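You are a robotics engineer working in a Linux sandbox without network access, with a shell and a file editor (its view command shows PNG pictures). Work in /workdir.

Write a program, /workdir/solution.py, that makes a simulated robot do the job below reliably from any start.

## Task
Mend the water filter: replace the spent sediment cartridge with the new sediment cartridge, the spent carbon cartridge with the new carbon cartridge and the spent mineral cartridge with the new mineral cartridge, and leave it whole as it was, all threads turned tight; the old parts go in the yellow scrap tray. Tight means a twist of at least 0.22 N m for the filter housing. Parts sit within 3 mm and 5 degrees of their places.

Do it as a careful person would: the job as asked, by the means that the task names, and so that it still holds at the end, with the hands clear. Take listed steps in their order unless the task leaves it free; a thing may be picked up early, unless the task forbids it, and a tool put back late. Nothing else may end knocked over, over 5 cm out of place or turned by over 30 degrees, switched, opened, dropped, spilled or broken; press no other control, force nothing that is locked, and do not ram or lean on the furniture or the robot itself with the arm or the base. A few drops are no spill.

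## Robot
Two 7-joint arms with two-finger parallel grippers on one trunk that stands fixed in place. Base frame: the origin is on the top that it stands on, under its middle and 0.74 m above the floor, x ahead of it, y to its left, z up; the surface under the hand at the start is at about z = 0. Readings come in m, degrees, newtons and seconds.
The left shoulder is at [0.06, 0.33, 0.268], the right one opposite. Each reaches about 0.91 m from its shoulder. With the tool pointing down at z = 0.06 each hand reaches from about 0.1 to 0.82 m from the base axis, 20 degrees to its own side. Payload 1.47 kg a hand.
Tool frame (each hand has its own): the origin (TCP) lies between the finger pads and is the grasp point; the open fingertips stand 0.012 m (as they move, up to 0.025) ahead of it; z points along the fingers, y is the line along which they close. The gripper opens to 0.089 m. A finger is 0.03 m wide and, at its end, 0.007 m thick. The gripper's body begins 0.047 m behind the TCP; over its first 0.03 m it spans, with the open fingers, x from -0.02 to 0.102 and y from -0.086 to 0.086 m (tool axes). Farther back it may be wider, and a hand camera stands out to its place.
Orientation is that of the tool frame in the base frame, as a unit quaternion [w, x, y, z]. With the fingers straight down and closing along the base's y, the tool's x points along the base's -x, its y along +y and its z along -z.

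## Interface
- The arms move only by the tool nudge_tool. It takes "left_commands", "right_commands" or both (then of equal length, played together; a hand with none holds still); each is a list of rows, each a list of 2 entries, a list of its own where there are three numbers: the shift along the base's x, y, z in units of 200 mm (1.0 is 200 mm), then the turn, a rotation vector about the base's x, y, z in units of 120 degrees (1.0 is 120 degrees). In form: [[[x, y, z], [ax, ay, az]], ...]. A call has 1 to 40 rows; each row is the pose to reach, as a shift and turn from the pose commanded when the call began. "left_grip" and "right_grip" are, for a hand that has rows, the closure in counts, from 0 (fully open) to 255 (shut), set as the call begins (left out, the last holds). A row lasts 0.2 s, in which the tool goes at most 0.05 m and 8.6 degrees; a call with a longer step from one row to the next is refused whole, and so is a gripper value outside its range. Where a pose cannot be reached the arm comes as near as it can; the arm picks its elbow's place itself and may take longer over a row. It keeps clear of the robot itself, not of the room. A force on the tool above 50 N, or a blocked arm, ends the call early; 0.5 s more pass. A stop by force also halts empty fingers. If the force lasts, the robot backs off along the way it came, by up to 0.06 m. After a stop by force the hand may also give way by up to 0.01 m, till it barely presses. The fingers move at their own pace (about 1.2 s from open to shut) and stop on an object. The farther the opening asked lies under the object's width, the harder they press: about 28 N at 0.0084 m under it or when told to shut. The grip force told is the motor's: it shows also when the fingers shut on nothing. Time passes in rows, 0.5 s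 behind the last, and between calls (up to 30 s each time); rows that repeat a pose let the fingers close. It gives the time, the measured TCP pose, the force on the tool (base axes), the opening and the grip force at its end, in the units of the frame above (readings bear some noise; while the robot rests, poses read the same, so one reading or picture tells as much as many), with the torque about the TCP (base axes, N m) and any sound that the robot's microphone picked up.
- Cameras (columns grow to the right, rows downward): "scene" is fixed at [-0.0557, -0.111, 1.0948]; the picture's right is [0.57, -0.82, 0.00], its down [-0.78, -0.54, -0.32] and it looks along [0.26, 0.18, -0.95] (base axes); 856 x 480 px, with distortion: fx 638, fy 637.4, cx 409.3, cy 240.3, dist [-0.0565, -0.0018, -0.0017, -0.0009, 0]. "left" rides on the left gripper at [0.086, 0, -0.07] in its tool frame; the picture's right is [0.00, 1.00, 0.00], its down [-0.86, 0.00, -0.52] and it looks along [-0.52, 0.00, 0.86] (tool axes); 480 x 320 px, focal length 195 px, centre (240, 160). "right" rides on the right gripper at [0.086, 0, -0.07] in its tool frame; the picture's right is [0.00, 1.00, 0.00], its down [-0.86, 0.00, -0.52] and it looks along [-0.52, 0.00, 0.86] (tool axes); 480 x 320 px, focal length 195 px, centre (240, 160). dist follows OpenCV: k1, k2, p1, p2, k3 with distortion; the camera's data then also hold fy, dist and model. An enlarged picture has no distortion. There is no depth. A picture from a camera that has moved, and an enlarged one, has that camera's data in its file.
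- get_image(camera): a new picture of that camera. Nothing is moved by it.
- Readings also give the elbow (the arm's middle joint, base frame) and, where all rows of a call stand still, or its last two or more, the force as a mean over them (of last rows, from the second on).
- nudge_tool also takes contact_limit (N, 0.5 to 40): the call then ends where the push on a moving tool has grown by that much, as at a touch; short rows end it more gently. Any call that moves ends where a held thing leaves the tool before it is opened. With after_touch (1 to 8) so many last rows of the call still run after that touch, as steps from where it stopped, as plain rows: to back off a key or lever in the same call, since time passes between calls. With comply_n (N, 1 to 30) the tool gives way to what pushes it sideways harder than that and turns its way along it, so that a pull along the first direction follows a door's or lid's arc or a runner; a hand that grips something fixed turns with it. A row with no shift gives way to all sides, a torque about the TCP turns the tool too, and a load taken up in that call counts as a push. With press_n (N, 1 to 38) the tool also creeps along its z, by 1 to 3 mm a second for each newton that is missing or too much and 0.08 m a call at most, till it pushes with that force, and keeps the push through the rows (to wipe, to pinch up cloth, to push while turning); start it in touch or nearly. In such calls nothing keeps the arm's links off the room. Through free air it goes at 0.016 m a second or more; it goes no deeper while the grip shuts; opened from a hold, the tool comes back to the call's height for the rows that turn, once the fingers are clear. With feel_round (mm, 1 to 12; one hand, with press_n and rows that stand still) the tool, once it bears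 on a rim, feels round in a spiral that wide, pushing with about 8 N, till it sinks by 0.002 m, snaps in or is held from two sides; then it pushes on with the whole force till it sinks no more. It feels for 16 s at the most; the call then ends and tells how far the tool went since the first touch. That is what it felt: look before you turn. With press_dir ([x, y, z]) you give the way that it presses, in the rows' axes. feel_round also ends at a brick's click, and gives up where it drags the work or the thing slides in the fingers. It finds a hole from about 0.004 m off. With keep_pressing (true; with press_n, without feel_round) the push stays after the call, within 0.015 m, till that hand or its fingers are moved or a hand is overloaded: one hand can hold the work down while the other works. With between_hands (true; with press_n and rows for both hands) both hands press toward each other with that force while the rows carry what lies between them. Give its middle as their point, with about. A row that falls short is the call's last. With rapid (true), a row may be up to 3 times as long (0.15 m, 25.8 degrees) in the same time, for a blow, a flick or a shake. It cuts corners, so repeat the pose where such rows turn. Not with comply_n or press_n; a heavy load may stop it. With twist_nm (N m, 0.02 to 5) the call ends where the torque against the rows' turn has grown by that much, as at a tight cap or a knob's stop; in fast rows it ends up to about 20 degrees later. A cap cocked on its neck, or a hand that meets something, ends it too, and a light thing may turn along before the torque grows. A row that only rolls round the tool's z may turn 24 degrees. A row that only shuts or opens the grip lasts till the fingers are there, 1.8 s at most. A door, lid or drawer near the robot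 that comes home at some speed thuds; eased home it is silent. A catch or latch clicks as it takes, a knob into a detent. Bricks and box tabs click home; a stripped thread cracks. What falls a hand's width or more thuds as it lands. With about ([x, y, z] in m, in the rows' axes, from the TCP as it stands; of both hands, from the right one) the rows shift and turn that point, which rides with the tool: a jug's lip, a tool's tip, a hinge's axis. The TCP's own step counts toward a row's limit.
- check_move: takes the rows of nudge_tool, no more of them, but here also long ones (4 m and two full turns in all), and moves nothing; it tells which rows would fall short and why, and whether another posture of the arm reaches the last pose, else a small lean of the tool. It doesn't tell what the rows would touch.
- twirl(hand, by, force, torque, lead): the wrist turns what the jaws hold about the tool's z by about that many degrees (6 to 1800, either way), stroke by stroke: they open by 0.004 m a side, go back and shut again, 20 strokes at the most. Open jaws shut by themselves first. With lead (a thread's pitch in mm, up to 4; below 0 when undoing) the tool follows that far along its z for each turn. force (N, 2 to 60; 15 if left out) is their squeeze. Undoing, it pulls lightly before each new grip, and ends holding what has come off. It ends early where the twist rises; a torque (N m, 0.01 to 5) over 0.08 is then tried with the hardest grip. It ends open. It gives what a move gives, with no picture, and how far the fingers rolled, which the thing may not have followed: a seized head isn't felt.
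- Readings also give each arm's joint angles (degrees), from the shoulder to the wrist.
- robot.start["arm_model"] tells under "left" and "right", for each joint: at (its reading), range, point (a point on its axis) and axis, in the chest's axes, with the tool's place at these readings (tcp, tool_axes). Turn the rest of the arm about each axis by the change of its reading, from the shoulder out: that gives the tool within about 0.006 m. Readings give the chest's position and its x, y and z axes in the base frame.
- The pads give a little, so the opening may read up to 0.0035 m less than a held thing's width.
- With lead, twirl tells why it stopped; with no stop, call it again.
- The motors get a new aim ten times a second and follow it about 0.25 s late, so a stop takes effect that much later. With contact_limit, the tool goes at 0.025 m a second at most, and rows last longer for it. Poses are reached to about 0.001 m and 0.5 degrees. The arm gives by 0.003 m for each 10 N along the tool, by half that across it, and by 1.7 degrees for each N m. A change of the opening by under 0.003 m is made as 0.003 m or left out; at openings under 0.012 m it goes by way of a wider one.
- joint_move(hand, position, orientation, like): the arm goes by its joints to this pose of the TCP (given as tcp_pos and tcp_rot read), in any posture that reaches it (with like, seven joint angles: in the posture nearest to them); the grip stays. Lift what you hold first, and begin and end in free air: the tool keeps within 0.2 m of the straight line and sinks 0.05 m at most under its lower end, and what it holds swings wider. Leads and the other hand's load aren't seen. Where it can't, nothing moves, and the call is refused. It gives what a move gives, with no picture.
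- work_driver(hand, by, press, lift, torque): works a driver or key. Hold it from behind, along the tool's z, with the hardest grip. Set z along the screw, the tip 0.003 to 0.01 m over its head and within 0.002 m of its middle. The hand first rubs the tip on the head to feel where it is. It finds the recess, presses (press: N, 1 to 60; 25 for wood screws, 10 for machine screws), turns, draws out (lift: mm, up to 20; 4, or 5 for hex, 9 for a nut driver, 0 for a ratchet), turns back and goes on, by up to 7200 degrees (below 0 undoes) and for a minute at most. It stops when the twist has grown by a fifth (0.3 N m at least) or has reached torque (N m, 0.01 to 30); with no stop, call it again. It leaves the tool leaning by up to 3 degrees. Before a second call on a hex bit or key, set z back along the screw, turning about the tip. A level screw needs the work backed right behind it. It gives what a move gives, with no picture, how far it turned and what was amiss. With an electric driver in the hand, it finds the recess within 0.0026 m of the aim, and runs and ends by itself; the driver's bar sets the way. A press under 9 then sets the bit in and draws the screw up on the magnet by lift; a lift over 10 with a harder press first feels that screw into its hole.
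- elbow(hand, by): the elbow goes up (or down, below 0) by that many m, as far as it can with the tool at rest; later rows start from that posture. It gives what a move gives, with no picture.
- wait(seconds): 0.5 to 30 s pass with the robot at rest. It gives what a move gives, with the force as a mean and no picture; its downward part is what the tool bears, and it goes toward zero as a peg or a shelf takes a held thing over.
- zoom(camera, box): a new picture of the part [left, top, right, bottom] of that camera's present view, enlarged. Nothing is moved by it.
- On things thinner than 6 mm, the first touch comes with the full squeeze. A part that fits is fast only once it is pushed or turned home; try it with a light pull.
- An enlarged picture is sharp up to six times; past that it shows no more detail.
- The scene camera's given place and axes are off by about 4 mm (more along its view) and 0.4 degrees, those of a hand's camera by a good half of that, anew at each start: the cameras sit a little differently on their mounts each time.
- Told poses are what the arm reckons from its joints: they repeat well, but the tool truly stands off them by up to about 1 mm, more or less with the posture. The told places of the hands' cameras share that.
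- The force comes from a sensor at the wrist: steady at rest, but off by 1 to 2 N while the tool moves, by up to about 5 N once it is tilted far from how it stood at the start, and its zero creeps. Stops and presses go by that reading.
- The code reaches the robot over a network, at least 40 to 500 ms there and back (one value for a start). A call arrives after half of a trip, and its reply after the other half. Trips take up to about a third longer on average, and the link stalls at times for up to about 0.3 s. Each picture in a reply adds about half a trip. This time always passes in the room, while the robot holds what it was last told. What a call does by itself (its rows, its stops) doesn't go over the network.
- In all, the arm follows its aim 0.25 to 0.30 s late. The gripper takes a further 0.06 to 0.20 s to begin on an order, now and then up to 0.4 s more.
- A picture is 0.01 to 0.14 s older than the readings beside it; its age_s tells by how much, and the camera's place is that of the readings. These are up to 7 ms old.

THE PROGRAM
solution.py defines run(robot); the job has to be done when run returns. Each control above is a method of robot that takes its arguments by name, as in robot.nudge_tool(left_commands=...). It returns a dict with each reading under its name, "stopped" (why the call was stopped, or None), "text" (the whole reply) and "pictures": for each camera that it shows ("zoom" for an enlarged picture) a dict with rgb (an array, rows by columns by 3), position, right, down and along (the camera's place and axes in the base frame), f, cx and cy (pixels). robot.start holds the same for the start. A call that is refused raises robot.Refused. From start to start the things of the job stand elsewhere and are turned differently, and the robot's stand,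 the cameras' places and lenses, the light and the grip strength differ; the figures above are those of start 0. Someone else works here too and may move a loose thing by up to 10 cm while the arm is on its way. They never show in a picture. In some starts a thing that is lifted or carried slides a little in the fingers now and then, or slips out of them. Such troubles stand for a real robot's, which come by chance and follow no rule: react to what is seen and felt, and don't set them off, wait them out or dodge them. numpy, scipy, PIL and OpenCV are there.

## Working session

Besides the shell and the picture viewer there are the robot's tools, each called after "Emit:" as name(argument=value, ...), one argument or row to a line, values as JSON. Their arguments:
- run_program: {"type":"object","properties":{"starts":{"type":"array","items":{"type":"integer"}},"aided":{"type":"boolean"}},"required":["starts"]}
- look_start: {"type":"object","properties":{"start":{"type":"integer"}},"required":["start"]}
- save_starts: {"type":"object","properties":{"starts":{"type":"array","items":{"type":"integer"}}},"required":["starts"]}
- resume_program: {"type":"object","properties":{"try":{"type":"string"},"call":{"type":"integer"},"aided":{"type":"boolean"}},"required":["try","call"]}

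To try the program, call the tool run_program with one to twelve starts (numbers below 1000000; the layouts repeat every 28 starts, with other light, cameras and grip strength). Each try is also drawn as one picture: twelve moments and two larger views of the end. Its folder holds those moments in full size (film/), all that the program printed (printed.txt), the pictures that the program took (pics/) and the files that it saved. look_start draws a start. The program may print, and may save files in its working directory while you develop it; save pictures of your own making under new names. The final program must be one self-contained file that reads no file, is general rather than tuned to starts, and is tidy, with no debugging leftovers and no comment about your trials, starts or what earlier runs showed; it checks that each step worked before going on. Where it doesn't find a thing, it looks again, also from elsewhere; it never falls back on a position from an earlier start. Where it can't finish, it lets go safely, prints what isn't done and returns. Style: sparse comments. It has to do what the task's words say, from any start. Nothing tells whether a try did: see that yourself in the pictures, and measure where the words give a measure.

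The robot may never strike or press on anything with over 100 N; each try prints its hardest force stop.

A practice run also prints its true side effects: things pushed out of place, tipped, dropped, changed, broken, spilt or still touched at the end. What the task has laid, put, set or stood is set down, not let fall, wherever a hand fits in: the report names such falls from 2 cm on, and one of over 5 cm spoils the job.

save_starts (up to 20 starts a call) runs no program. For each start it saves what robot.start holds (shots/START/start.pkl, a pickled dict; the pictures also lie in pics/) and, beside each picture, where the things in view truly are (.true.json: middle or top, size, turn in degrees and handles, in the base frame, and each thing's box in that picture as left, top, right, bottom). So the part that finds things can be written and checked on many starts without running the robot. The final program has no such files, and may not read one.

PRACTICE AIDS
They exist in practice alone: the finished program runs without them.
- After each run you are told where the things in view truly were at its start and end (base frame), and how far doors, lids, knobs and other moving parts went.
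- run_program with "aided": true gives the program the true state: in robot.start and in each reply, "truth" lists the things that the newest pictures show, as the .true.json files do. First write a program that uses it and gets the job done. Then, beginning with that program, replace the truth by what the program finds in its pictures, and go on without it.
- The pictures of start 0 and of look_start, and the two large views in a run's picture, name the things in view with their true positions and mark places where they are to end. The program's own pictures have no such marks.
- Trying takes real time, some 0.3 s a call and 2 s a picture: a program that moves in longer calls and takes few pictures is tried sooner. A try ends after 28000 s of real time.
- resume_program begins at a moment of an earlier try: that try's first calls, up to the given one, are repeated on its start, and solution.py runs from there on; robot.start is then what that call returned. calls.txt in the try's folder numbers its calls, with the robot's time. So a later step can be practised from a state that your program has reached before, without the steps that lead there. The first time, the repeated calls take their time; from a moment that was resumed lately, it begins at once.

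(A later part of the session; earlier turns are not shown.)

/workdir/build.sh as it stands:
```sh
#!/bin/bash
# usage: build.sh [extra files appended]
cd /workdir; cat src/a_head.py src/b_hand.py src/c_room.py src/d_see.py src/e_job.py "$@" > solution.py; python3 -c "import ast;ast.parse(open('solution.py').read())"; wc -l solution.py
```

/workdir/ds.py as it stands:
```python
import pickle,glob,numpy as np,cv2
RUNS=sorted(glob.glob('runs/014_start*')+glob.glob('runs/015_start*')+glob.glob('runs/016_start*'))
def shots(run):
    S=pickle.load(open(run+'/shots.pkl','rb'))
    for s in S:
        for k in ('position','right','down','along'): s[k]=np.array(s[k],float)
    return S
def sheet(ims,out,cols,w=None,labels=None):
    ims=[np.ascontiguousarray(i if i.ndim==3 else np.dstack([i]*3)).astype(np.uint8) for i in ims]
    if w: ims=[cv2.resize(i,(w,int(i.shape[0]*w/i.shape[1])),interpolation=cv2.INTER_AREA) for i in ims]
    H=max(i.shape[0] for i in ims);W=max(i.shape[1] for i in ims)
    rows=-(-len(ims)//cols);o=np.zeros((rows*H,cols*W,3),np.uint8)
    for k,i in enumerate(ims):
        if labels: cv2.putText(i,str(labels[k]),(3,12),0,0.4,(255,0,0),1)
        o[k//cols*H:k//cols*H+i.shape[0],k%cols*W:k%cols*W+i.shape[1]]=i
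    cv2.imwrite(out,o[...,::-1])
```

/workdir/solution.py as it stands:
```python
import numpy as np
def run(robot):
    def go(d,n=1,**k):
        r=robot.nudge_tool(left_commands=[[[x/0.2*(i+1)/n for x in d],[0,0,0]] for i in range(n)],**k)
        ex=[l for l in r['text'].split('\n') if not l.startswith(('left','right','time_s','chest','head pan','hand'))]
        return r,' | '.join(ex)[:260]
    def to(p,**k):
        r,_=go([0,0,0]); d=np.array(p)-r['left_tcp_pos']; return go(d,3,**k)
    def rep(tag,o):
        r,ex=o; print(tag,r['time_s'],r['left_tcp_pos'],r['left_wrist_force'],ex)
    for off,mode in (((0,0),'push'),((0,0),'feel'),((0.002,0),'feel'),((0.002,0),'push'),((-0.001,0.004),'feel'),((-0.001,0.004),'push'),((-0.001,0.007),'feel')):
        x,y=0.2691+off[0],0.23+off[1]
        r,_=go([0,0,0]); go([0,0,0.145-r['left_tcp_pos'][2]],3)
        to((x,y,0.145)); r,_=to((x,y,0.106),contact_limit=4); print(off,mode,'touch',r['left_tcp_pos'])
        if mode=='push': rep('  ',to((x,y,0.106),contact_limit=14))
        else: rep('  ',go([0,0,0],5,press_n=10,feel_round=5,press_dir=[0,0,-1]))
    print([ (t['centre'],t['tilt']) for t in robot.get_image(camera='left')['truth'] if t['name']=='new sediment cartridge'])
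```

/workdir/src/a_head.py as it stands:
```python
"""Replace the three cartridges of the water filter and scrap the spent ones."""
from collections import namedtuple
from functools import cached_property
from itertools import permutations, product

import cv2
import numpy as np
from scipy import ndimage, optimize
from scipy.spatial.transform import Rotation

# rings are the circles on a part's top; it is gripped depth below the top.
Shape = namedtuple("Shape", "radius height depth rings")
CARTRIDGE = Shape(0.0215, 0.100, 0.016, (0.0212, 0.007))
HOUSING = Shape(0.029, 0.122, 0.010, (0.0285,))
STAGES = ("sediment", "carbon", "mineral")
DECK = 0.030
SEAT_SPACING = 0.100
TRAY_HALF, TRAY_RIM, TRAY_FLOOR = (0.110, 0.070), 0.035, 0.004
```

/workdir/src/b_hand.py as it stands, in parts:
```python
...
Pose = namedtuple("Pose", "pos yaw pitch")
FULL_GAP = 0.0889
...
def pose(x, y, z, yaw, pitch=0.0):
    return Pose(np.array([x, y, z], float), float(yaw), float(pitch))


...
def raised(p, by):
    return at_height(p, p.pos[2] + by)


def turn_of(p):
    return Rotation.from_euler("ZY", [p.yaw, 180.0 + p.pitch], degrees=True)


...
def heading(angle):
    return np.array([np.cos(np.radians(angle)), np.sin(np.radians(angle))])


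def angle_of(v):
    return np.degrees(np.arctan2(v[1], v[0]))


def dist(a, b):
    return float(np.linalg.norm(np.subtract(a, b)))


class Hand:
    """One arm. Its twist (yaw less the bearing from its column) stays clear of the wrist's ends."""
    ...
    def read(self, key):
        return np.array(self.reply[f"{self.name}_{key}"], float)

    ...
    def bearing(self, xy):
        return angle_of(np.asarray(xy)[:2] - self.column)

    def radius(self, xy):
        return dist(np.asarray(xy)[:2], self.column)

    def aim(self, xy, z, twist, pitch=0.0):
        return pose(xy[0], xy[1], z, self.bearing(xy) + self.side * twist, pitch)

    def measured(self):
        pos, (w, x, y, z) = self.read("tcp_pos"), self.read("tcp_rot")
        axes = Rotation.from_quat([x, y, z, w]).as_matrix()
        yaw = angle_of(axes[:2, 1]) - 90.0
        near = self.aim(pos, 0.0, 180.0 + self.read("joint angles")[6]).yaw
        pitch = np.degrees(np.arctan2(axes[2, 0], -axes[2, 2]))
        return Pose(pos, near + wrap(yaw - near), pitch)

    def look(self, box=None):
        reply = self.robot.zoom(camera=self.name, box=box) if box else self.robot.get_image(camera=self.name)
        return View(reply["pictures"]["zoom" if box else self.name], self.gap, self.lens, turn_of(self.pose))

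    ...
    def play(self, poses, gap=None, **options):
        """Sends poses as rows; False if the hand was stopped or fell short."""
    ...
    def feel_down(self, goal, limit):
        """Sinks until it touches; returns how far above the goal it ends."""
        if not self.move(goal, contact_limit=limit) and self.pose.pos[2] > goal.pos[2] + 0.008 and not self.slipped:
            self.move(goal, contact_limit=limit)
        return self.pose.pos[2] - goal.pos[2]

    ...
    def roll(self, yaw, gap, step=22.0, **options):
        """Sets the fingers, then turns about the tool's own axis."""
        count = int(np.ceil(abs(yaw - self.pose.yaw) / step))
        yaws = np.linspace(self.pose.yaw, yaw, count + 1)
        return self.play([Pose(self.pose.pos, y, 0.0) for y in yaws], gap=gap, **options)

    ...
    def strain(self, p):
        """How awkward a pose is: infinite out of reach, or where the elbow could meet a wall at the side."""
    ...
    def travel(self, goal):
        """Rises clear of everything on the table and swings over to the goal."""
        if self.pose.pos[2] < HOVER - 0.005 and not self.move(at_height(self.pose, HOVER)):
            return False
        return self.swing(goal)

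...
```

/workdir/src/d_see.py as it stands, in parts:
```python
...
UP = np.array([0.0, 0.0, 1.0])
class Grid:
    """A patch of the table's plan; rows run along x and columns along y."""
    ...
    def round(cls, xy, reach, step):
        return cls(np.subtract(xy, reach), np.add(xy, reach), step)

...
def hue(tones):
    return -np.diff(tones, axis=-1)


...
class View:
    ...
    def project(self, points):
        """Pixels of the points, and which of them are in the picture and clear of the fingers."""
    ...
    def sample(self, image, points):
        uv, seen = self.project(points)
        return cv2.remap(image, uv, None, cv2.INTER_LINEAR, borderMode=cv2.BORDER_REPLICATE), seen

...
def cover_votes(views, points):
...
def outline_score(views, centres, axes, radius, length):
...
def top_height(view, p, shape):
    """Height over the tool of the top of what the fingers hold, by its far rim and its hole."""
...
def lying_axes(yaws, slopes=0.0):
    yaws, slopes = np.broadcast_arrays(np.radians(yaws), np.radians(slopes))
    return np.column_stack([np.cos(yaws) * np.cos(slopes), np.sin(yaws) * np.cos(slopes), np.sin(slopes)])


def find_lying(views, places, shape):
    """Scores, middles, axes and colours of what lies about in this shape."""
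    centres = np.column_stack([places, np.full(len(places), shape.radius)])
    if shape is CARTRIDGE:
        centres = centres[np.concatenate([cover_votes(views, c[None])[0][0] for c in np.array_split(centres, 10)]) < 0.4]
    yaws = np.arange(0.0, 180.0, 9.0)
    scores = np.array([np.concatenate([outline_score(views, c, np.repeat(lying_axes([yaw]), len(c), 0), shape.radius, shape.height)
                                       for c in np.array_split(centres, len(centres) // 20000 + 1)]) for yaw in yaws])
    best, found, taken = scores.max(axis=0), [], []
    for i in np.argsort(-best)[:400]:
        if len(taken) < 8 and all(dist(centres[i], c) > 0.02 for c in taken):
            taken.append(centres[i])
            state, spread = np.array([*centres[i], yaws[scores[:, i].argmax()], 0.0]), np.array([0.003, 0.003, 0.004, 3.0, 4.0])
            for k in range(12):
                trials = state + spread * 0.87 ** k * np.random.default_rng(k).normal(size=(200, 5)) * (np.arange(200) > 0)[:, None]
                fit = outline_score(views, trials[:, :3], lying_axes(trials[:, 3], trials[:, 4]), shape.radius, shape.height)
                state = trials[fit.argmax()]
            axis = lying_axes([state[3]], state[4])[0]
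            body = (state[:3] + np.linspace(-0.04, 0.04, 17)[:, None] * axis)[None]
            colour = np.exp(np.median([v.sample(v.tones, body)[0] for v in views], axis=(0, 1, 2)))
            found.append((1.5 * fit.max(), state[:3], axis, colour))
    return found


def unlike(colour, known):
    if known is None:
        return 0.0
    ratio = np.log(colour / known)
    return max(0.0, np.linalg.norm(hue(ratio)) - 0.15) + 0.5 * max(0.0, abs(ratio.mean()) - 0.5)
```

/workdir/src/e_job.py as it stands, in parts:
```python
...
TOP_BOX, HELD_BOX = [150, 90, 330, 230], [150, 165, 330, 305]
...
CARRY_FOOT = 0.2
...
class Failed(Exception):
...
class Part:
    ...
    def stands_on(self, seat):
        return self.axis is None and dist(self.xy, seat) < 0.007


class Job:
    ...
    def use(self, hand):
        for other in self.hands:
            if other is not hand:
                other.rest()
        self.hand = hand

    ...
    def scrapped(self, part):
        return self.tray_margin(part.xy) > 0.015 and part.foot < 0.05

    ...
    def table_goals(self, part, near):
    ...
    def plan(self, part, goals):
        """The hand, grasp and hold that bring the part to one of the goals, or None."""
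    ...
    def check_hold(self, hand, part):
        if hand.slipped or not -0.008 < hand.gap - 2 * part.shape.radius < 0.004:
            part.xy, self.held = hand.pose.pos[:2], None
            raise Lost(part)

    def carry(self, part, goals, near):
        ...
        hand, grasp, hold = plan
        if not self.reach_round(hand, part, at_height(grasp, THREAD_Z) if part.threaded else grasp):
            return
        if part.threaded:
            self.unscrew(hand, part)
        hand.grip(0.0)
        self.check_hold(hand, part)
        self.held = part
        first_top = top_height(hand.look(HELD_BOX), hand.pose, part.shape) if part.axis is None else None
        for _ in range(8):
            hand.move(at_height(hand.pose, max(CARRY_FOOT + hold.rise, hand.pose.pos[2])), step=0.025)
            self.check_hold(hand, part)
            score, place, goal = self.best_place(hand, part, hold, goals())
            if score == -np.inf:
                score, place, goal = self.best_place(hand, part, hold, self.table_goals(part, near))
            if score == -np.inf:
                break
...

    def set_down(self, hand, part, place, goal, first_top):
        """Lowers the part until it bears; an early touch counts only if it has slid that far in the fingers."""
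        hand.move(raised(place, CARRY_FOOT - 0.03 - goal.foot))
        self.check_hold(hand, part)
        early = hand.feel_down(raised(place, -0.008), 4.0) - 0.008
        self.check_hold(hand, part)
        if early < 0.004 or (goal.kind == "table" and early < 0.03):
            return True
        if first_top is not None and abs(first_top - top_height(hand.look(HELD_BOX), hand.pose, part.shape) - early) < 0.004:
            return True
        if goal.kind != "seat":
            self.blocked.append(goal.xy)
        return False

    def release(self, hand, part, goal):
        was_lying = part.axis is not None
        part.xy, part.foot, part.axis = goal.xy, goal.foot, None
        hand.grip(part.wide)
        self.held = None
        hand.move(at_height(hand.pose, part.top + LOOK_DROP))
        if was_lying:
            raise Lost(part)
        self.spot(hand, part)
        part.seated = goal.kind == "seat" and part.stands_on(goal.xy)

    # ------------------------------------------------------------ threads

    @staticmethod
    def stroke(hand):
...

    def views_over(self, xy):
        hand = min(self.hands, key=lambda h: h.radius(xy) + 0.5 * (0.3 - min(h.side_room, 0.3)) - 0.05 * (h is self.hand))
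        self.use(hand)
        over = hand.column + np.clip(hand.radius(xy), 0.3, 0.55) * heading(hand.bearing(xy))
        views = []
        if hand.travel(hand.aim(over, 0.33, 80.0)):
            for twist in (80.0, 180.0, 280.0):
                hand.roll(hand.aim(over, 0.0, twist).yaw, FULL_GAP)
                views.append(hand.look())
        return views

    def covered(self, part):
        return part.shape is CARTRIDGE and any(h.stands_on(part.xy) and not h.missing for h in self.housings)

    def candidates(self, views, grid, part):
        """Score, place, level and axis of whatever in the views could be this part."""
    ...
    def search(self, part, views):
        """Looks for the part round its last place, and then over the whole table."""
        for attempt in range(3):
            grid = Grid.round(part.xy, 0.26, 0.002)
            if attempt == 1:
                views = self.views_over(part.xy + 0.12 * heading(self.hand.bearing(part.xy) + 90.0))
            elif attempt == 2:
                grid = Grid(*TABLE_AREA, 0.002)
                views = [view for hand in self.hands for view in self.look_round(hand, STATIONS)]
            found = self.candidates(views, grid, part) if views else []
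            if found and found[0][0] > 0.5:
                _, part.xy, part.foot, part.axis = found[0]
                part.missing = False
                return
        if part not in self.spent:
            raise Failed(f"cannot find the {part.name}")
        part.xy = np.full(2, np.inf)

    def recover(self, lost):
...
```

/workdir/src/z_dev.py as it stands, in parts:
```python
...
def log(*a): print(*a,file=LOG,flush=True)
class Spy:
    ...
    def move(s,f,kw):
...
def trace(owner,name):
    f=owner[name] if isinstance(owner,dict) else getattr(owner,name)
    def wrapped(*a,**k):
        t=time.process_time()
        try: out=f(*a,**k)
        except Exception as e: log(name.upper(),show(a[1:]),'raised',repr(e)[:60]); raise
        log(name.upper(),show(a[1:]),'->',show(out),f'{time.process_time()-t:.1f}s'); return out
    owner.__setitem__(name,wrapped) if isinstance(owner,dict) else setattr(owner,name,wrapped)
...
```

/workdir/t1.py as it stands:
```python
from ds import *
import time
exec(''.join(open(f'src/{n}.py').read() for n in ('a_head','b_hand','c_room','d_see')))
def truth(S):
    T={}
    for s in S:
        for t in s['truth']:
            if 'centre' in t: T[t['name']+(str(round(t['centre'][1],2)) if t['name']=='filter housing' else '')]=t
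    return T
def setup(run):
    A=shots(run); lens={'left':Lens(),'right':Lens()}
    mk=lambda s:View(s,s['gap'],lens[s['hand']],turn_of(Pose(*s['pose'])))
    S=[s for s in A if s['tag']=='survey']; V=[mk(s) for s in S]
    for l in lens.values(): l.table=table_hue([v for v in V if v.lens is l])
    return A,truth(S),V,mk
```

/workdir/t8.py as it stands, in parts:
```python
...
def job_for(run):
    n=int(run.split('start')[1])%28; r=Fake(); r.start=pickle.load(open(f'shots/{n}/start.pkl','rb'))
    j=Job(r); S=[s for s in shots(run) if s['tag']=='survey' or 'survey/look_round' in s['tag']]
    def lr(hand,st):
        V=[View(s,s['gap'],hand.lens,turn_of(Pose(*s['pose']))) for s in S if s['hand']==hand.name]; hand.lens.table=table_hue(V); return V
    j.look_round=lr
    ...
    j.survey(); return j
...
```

```bash
cd /workdir; python3 - <<'E'
s=open('src/e_job.py').read()
a=s.index("    def set_down(self"); b=s.index("    def release(self")
s=s[:a]+'''    def set_down(self, hand, part, place, goal, first_top):
        """Lowers the part until it bears; an early touch counts only if it has slid that far in the fingers."""
        def bears():
            self.check_hold(hand, part)
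            early = hand.pose.pos[2] - place.pos[2]
            if early < (0.03 if goal.kind == "table" else 0.004):
                return True
            return abs(first_top - top_height(hand.look(HELD_BOX), hand.pose, part.shape) - early) < 0.004

        below = raised(place, -0.008)
        hand.move(raised(place, CARRY_FOOT - 0.03 - goal.foot))
        self.check_hold(hand, part)
        hand.feel_down(below, 4.0)
        if goal.kind != "seat":
            if bears():
                return True
            self.blocked.append(goal.xy)
            return False
        self.check_hold(hand, part)
        if hand.pose.pos[2] > place.pos[2] + 0.002:
            hand.move(below, contact_limit=13.0)
        if bears():
            return True
        hand.play([hand.pose] * 5, press_n=10.0, feel_round=5.0, press_dir=[0.0, 0.0, -1.0])
        hand.pose = hand.measured()
        return bears()

'''+s[b:]
s=s.replace("first_top = top_height(hand.look(HELD_BOX), hand.pose, part.shape) if part.axis is None else None","first_top = top_height(hand.look(HELD_BOX), hand.pose, part.shape) if part.axis is None else np.nan")
s=s.replace('''part.seated = goal.kind == "seat" and part.stands_on(goal.xy)''','''part.seated = goal.kind == "seat" and dist(part.xy, goal.xy) < 0.005''')
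open('src/e_job.py','w').write(s)
E
cat > src/z_drop.py <<'E'

# ---- practice: let things fall on purpose, and spoil remembered places
RNG=None; STATE={'n':0,'armed':False,'drops':0}
P_DROP,P_MOVE,T_MAX=0.45,0.25,900
_swing=Hand.swing; _carry=Job.carry
def swing(self,goal):
    global RNG
    job=self.robot.job
    if job.held is not None and STATE['armed'] and self is job.hand:
        STATE['armed']=False; part=job.held
        f=RNG.uniform(0,1); a=self.pose
        mid=Pose(a.pos+(goal.pos-a.pos)*f,a.yaw+(goal.yaw-a.yaw)*f,a.pitch)
        if _swing(self,mid):
            d=(goal.pos-a.pos); d=d/np.linalg.norm(d)*RNG.choice([0,0.005,0.012,0.025])
            rows=[Pose(mid.pos+d*k,mid.yaw,mid.pitch) for k in (1,2,3,4)]
            self.play(rows,gap=part.wide); self.play([self.pose],gap=0.0)
            self.reply=dict(self.reply,stopped='the held thing left the tool'); STATE['drops']+=1
            log('DROPPED',part.name,mid.pos.round(3)); return False
    return _swing(self,goal)
def carry(self,part,goals,near):
    global RNG
    if RNG is None: RNG=np.random.default_rng(int(1e4*abs(self.robot.start['right_tcp_pos'][0]))+SEED)
    if self.robot.t>T_MAX: raise Failed('time')
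    STATE['armed']=part.axis is None and RNG.random()<P_DROP and STATE.get('last') is not part
    if STATE['armed']: STATE['last']=part
    if part.axis is None and part.foot==0 and RNG.random()<P_MOVE:
        part.xy=part.xy+RNG.uniform(0.02,0.1)*heading(RNG.uniform(0,360)); log('SPOILT',part.name)
    return _carry(self,part,goals,near)
_search=Job.search
def search(self,part,views):
    n=len(self.robot.shots)
    try: _search(self,part,views)
    finally:
        T=[t for s in self.robot.shots[n-3:] for t in s['truth'] if 'centre' in t and (t['name']==part.name or 'housing' in t['name'] and 'housing' in part.name)]
        T=[t for t in T if not any(o is not part and o.shape is part.shape and dist(t['centre'][:2],o.xy)<0.01 and t['tilt']<3 for o in self.parts)]
        t=T[-1] if T else None
        print('S',round(self.robot.t),part.name[:13],t and (t['centre'],t['tilt']),'missing' if part.missing else ('up' if part.axis is None else 'ly',t and round(1000*dist(t['centre'][:2],part.xy))))
Hand.swing=swing; Job.carry=carry; Job.search=search; SEED=0
E
./build.sh src/z_dev.py src/z_drop.py; python3 - <<'E'
import sys; sys.argv=['x']
exec(open('/workdir/t8.py').read().split("if __name__")[0])
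from t1 import setup
j=job_for('runs/016_start3'); A=shots('runs/016_start3')
s=A[-1]; V=[View(s,0.0,j.right.lens,turn_of(Pose(*s['pose']))) for s in A[-1:]]
print([(t['centre'],t['tilt'],t['yaw']) for t in s['truth'] if 'hous' in t['name']])
H=j.housings[2]; H.xy=s['pose'][0][:2]; H.missing=True; H.threaded=False; t0=time.time()
for c in j.candidates(V,Grid.round(H.xy,0.26,0.002),H)[:4]: print(c)
print(time.time()-t0)
_,H.xy,H.foot,H.axis=j.candidates(V,Grid.round(H.xy,0.26,0.002),H)[0]
print(j.plan(H,j.table_goals(H,j.seats[2])))
E
```

```text
1204 solution.py
[([0.32, -0.12, 0.091], 0, -175.0), ([0.32, -0.22, 0.091], 0, -163.0), ([0.464, -0.434, 0.029], 90, 169.0)]
(np.float64(0.7545222095411961), array([ 0.28486879, -0.51501798]), np.float64(0.014703058768488552), array([-0.1333043 ,  0.9902929 , -0.03936911]))
(np.float64(0.7079779966083002), array([ 0.31045539, -0.35542923]), np.float64(-0.0005820294284661666), array([0.07903442, 0.96358812, 0.25544373]))
(np.float64(0.699944587517065), array([ 0.30135931, -0.5140891 ]), np.float64(0.004259806147938038), array([-0.15545845,  0.98669359, -0.04762798]))
(np.float64(0.6500661669177907), array([ 0.31801128, -0.38818873]), np.float64(0.0005625544646817547), array([ 0.93946443,  0.00394914, -0.34262369]))
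2.6229684352874756
(<__main__.Hand object at 0x7fd44ae57c50>, Pose(pos=array([ 0.27873679, -0.4694645 ,  0.04339208]), yaw=-262.3334433241994, pitch=45.0), Hold(pitch=np.float64(-47.25626675630329), rise=0.107))
```

```bash
cd /workdir; python3 - <<'E'
from ds import *
A=shots('runs/016_start3')
print([t for t in A[-1]['truth'] if 'hous' in t['name']][-1])
print([t for t in A[-1]['truth'] if 'spent' in t['name']][-1])
s=A[-1]; im=cv2.resize(s['rgb'][60:140,150:290],None,fx=6,fy=6,interpolation=cv2.INTER_CUBIC)
h=[s for s in A if s['tag']=='hover filter housing'][1]
sheet([im,cv2.resize(h['rgb'],None,fx=1.5,fy=1.5)],'pics/a.png',2)
E
```

```text
{'name': 'filter housing', 'centre': [0.464, -0.434, 0.029], 'size': [0.058, 0.058, 0.122], 'yaw': 169.0, 'tilt': 90, 'foot_top_z': [-0.012, 0.069]}
{'name': 'spent mineral cartridge', 'centre': [0.32, -0.32, 0.08], 'size': [0.043, 0.041, 0.1], 'yaw': -90.0, 'tilt': 0, 'foot_top_z': [0.03, 0.13]}
```

View /workdir/pics/a.png

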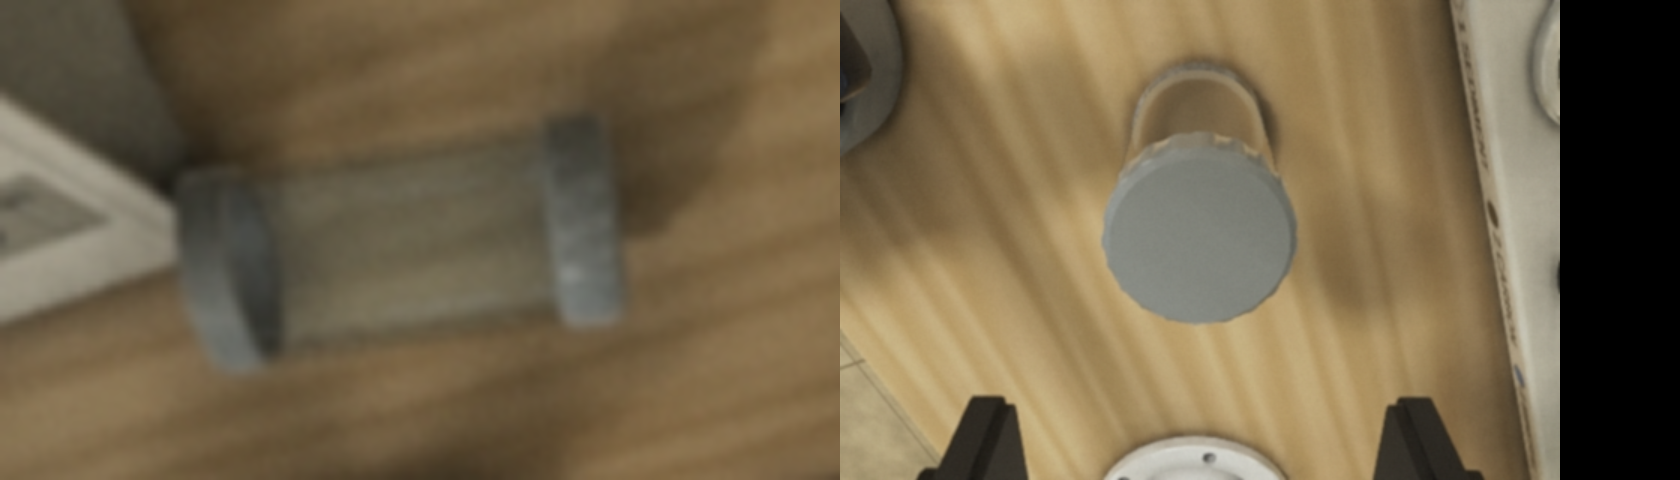

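```bash
cd /workdir; python3 - <<'E'
s=open('src/d_see.py').read()
a=s.index("def find_lying("); b=s.index("def unlike(")
s=s[:a]+'''def fit_lying(views, centre, axis, shape):
    """Score, middle and axis of the lying cylinder that fits the views best near this one."""
    state = np.array([*centre, angle_of(axis), np.degrees(np.arcsin(axis[2]))])
    chance = np.random.default_rng(0)
    for k in range(14):
        trials = state + 0.86 ** k * chance.normal(size=(200, 5)) * [0.003, 0.003, 0.004, 3.0, 4.0]
        trials[0] = state
        scores = outline_score(views, trials[:, :3], lying_axes(trials[:, 3], trials[:, 4]), shape.radius, shape.height)
        state = trials[scores.argmax()]
    return scores.max(), state[:3], lying_axes([state[3]], state[4])[0]


def find_lying(views, places, shape):
    """Scores, middles, axes and colours of what lies at any of the places in this shape."""
    batches = np.array_split(np.column_stack([places, np.full(len(places), shape.radius)]), len(places) // 20000 + 1)
    batches = [batch[cover_votes(views, batch[None])[0, 0] < 0.7] for batch in batches]
    centres, axes = np.concatenate(batches), lying_axes(np.arange(0.0, 180.0, 9.0))
    scores = np.array([np.concatenate([outline_score(views, batch, np.tile(axis, (len(batch), 1)), shape.radius, shape.height)
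                                       for batch in batches if len(batch)]) for axis in axes])
    found, taken = [], []
    for i in np.argsort(-scores.max(axis=0))[:600]:
        if len(taken) < 10 and all(dist(centres[i], centre) > 0.02 for centre in taken):
            taken.append(centres[i])
            score, centre, axis = fit_lying(views, centres[i], axes[scores[:, i].argmax()], shape)
            body = (centre + np.linspace(-0.04, 0.04, 17)[:, None] * axis)[None]
            colour = np.exp(np.median([view.sample(view.tones, body)[0] for view in views], axis=(0, 1, 2)))
            found.append((1.5 * score, centre, axis, colour))
    return found


def end_tint(views, end, axis):
    """How much of the table's hue shows in an end of a lying housing; its cap lets none through."""
    across = np.cross(axis, UP)
    points = np.array([[end + a * across + b * UP for a in (-0.01, 0.0, 0.01) for b in np.linspace(-0.016, 0.016, 9)]])
    total = weight = 0.0
    for view in views:
        tones, seen = view.sample(view.tones, points)
        facing = seen * ((view.eye - end) @ axis / dist(view.eye, end)) ** 2
        total += np.sum(facing * (hue(tones) - view.lens.table).sum(axis=-1))
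        weight += facing.sum()
    return total / (weight + 1e-6)


'''+s[b:]
open('src/d_see.py','w').write(s)

s=open('src/e_job.py').read()
a=s.index("    def views_over(self"); b=s.index("    def covered(self")
s=s[:a]+'''    def go_over(self, xy, z, twist):
        """Brings the better placed hand as near over the place as it comes with ease; False if it does not."""
        hand = min(self.hands, key=lambda h: h.radius(xy) - 0.5 * min(h.side_room, 0.3) - 0.05 * (h is self.hand))
        self.use(hand)
        for least in (0.3, 0.38, 0.46):
            over = hand.column + np.clip(hand.radius(xy), least, 0.55) * heading(hand.bearing(xy))
            goal = hand.aim(over, z, twist)
            if hand.strain(goal) < np.inf and hand.travel(goal):
                return True
        return False

    def views_over(self, xy):
        views = []
        if self.go_over(xy, 0.33, 80.0):
            for twist in (80.0, 180.0, 280.0):
                self.hand.roll(self.hand.aim(self.hand.pose.pos, 0.0, twist).yaw, FULL_GAP)
                views.append(self.hand.look())
        return views

    def study(self, part):
        """Looks at a lying part from beyond both of its ends; False if it is not there after all."""
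        centre, views = np.append(part.xy, part.foot + part.shape.radius), []
        for sign in (1.0, -1.0):
            if self.go_over(part.xy + sign * 0.12 * part.axis[:2], 0.25, 180.0):
                hand = self.hand
                twist = hand.side * (angle_of(part.xy - hand.pose.pos[:2]) - hand.bearing(hand.pose.pos)) % 360.0
                hand.roll(hand.aim(hand.pose.pos, 0.0, np.clip(twist, 35.0, 325.0)).yaw, FULL_GAP)
                u, v = np.clip(hand.look().project(centre)[0], (90, 60), (390, 260)).astype(int).tolist()
                views.append(hand.look([u - 90, v - 60, u + 90, v + 60]))
        if not views:
            return False
        score, centre, axis = fit_lying(views, centre, part.axis, part.shape)
        ends = [centre + sign * (part.shape.height / 2 - 0.002) * axis for sign in (1.0, -1.0)]
        if part.shape is HOUSING and end_tint(views, ends[0], axis) > end_tint(views, ends[1], axis):
            axis = -axis
        part.xy, part.foot, part.axis = centre[:2], max(0.0, centre[2] - part.shape.radius), axis
        return score > 0.3

'''+s[b:]
s=s.replace('''                _, part.xy, part.foot, part.axis = found[0]
                part.missing = False
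                return
''','''                _, part.xy, part.foot, part.axis = found[0]
                if part.axis is None or (part in self.spent and self.scrapped(part)) or self.study(part):
                    part.missing = False
                    return
''')
s=s.replace("        part.xy = np.full(2, np.inf)\n","        part.xy = np.full(2, 9.0)\n")
open('src/e_job.py','w').write(s)

s=open('src/z_drop.py').read()
a=s.index("_search=Job.search")
s=s[:a]+'''_search=Job.search; _cand=Job.candidates; CASES=[]; CHEAT=True
def true_of(self,part,n):
    T=[t for s in self.robot.shots[-n:] for t in s['truth'] if 'centre' in t and (t['name']==part.name or 'housing' in t['name'] and 'housing' in part.name)]
    T=[t for t in T if not any(o is not part and o.shape is part.shape and dist(t['centre'][:2],o.xy)<0.01 and t['tilt']<3 for o in self.parts)]
    return T[-1] if T else None
def cand(self,views,grid,part):
    F=_cand(self,views,grid,part); t=true_of(self,part,len(views)); n=len(self.robot.shots)
    CASES.append(dict(shots=list(range(n-len(views),n)),part=self.parts.index(part),parts=[dict(vars(p),shape=p.shape is HOUSING) for p in self.parts],seats=list(self.seats),tray=tuple(self.tray),truth=t,low=grid.low,high=grid.xy[-1,-1]))
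    pickle.dump(CASES,open('cases.pkl','wb'))
    ok=bool(t and F and F[0][0]>0.5 and dist(F[0][1],t['centre'][:2])<0.012 and (F[0][3] is None)==(t['tilt']<20))
    print('S',round(self.robot.t),part.name[:11],t and (t['centre'],t['tilt']),'ok' if ok else 'BAD',end='; ')
    if ok or not CHEAT: return F
    if not t: return []
    c=np.array(t['centre'])
    if t['tilt']<20: return [(1.0,c[:2],c[2]-part.shape.height/2,None)]
    sc,c,a=max((fit_lying(views,c,a,part.shape) for a in lying_axes(np.arange(0,180,15))),key=lambda f:f[0]-20*dist(f[1],c))
    return [(1.0,c[:2],c[2]-part.shape.radius,a)]
Hand.swing=swing; Job.carry=carry; Job.candidates=cand; SEED=0
trace(Job,'study'); trace(globals(),'end_tint')
'''
open('src/z_drop.py','w').write(s)
E
sed -i 's/P_DROP,P_MOVE,T_MAX=0.45,0.25,900/P_DROP,P_MOVE,T_MAX=0.8,0.15,750/' src/z_drop.py
./build.sh src/z_dev.py src/z_drop.py; python3 -m pyflakes solution.py 2>/dev/null | head
```

```text
1260 solution.py
```

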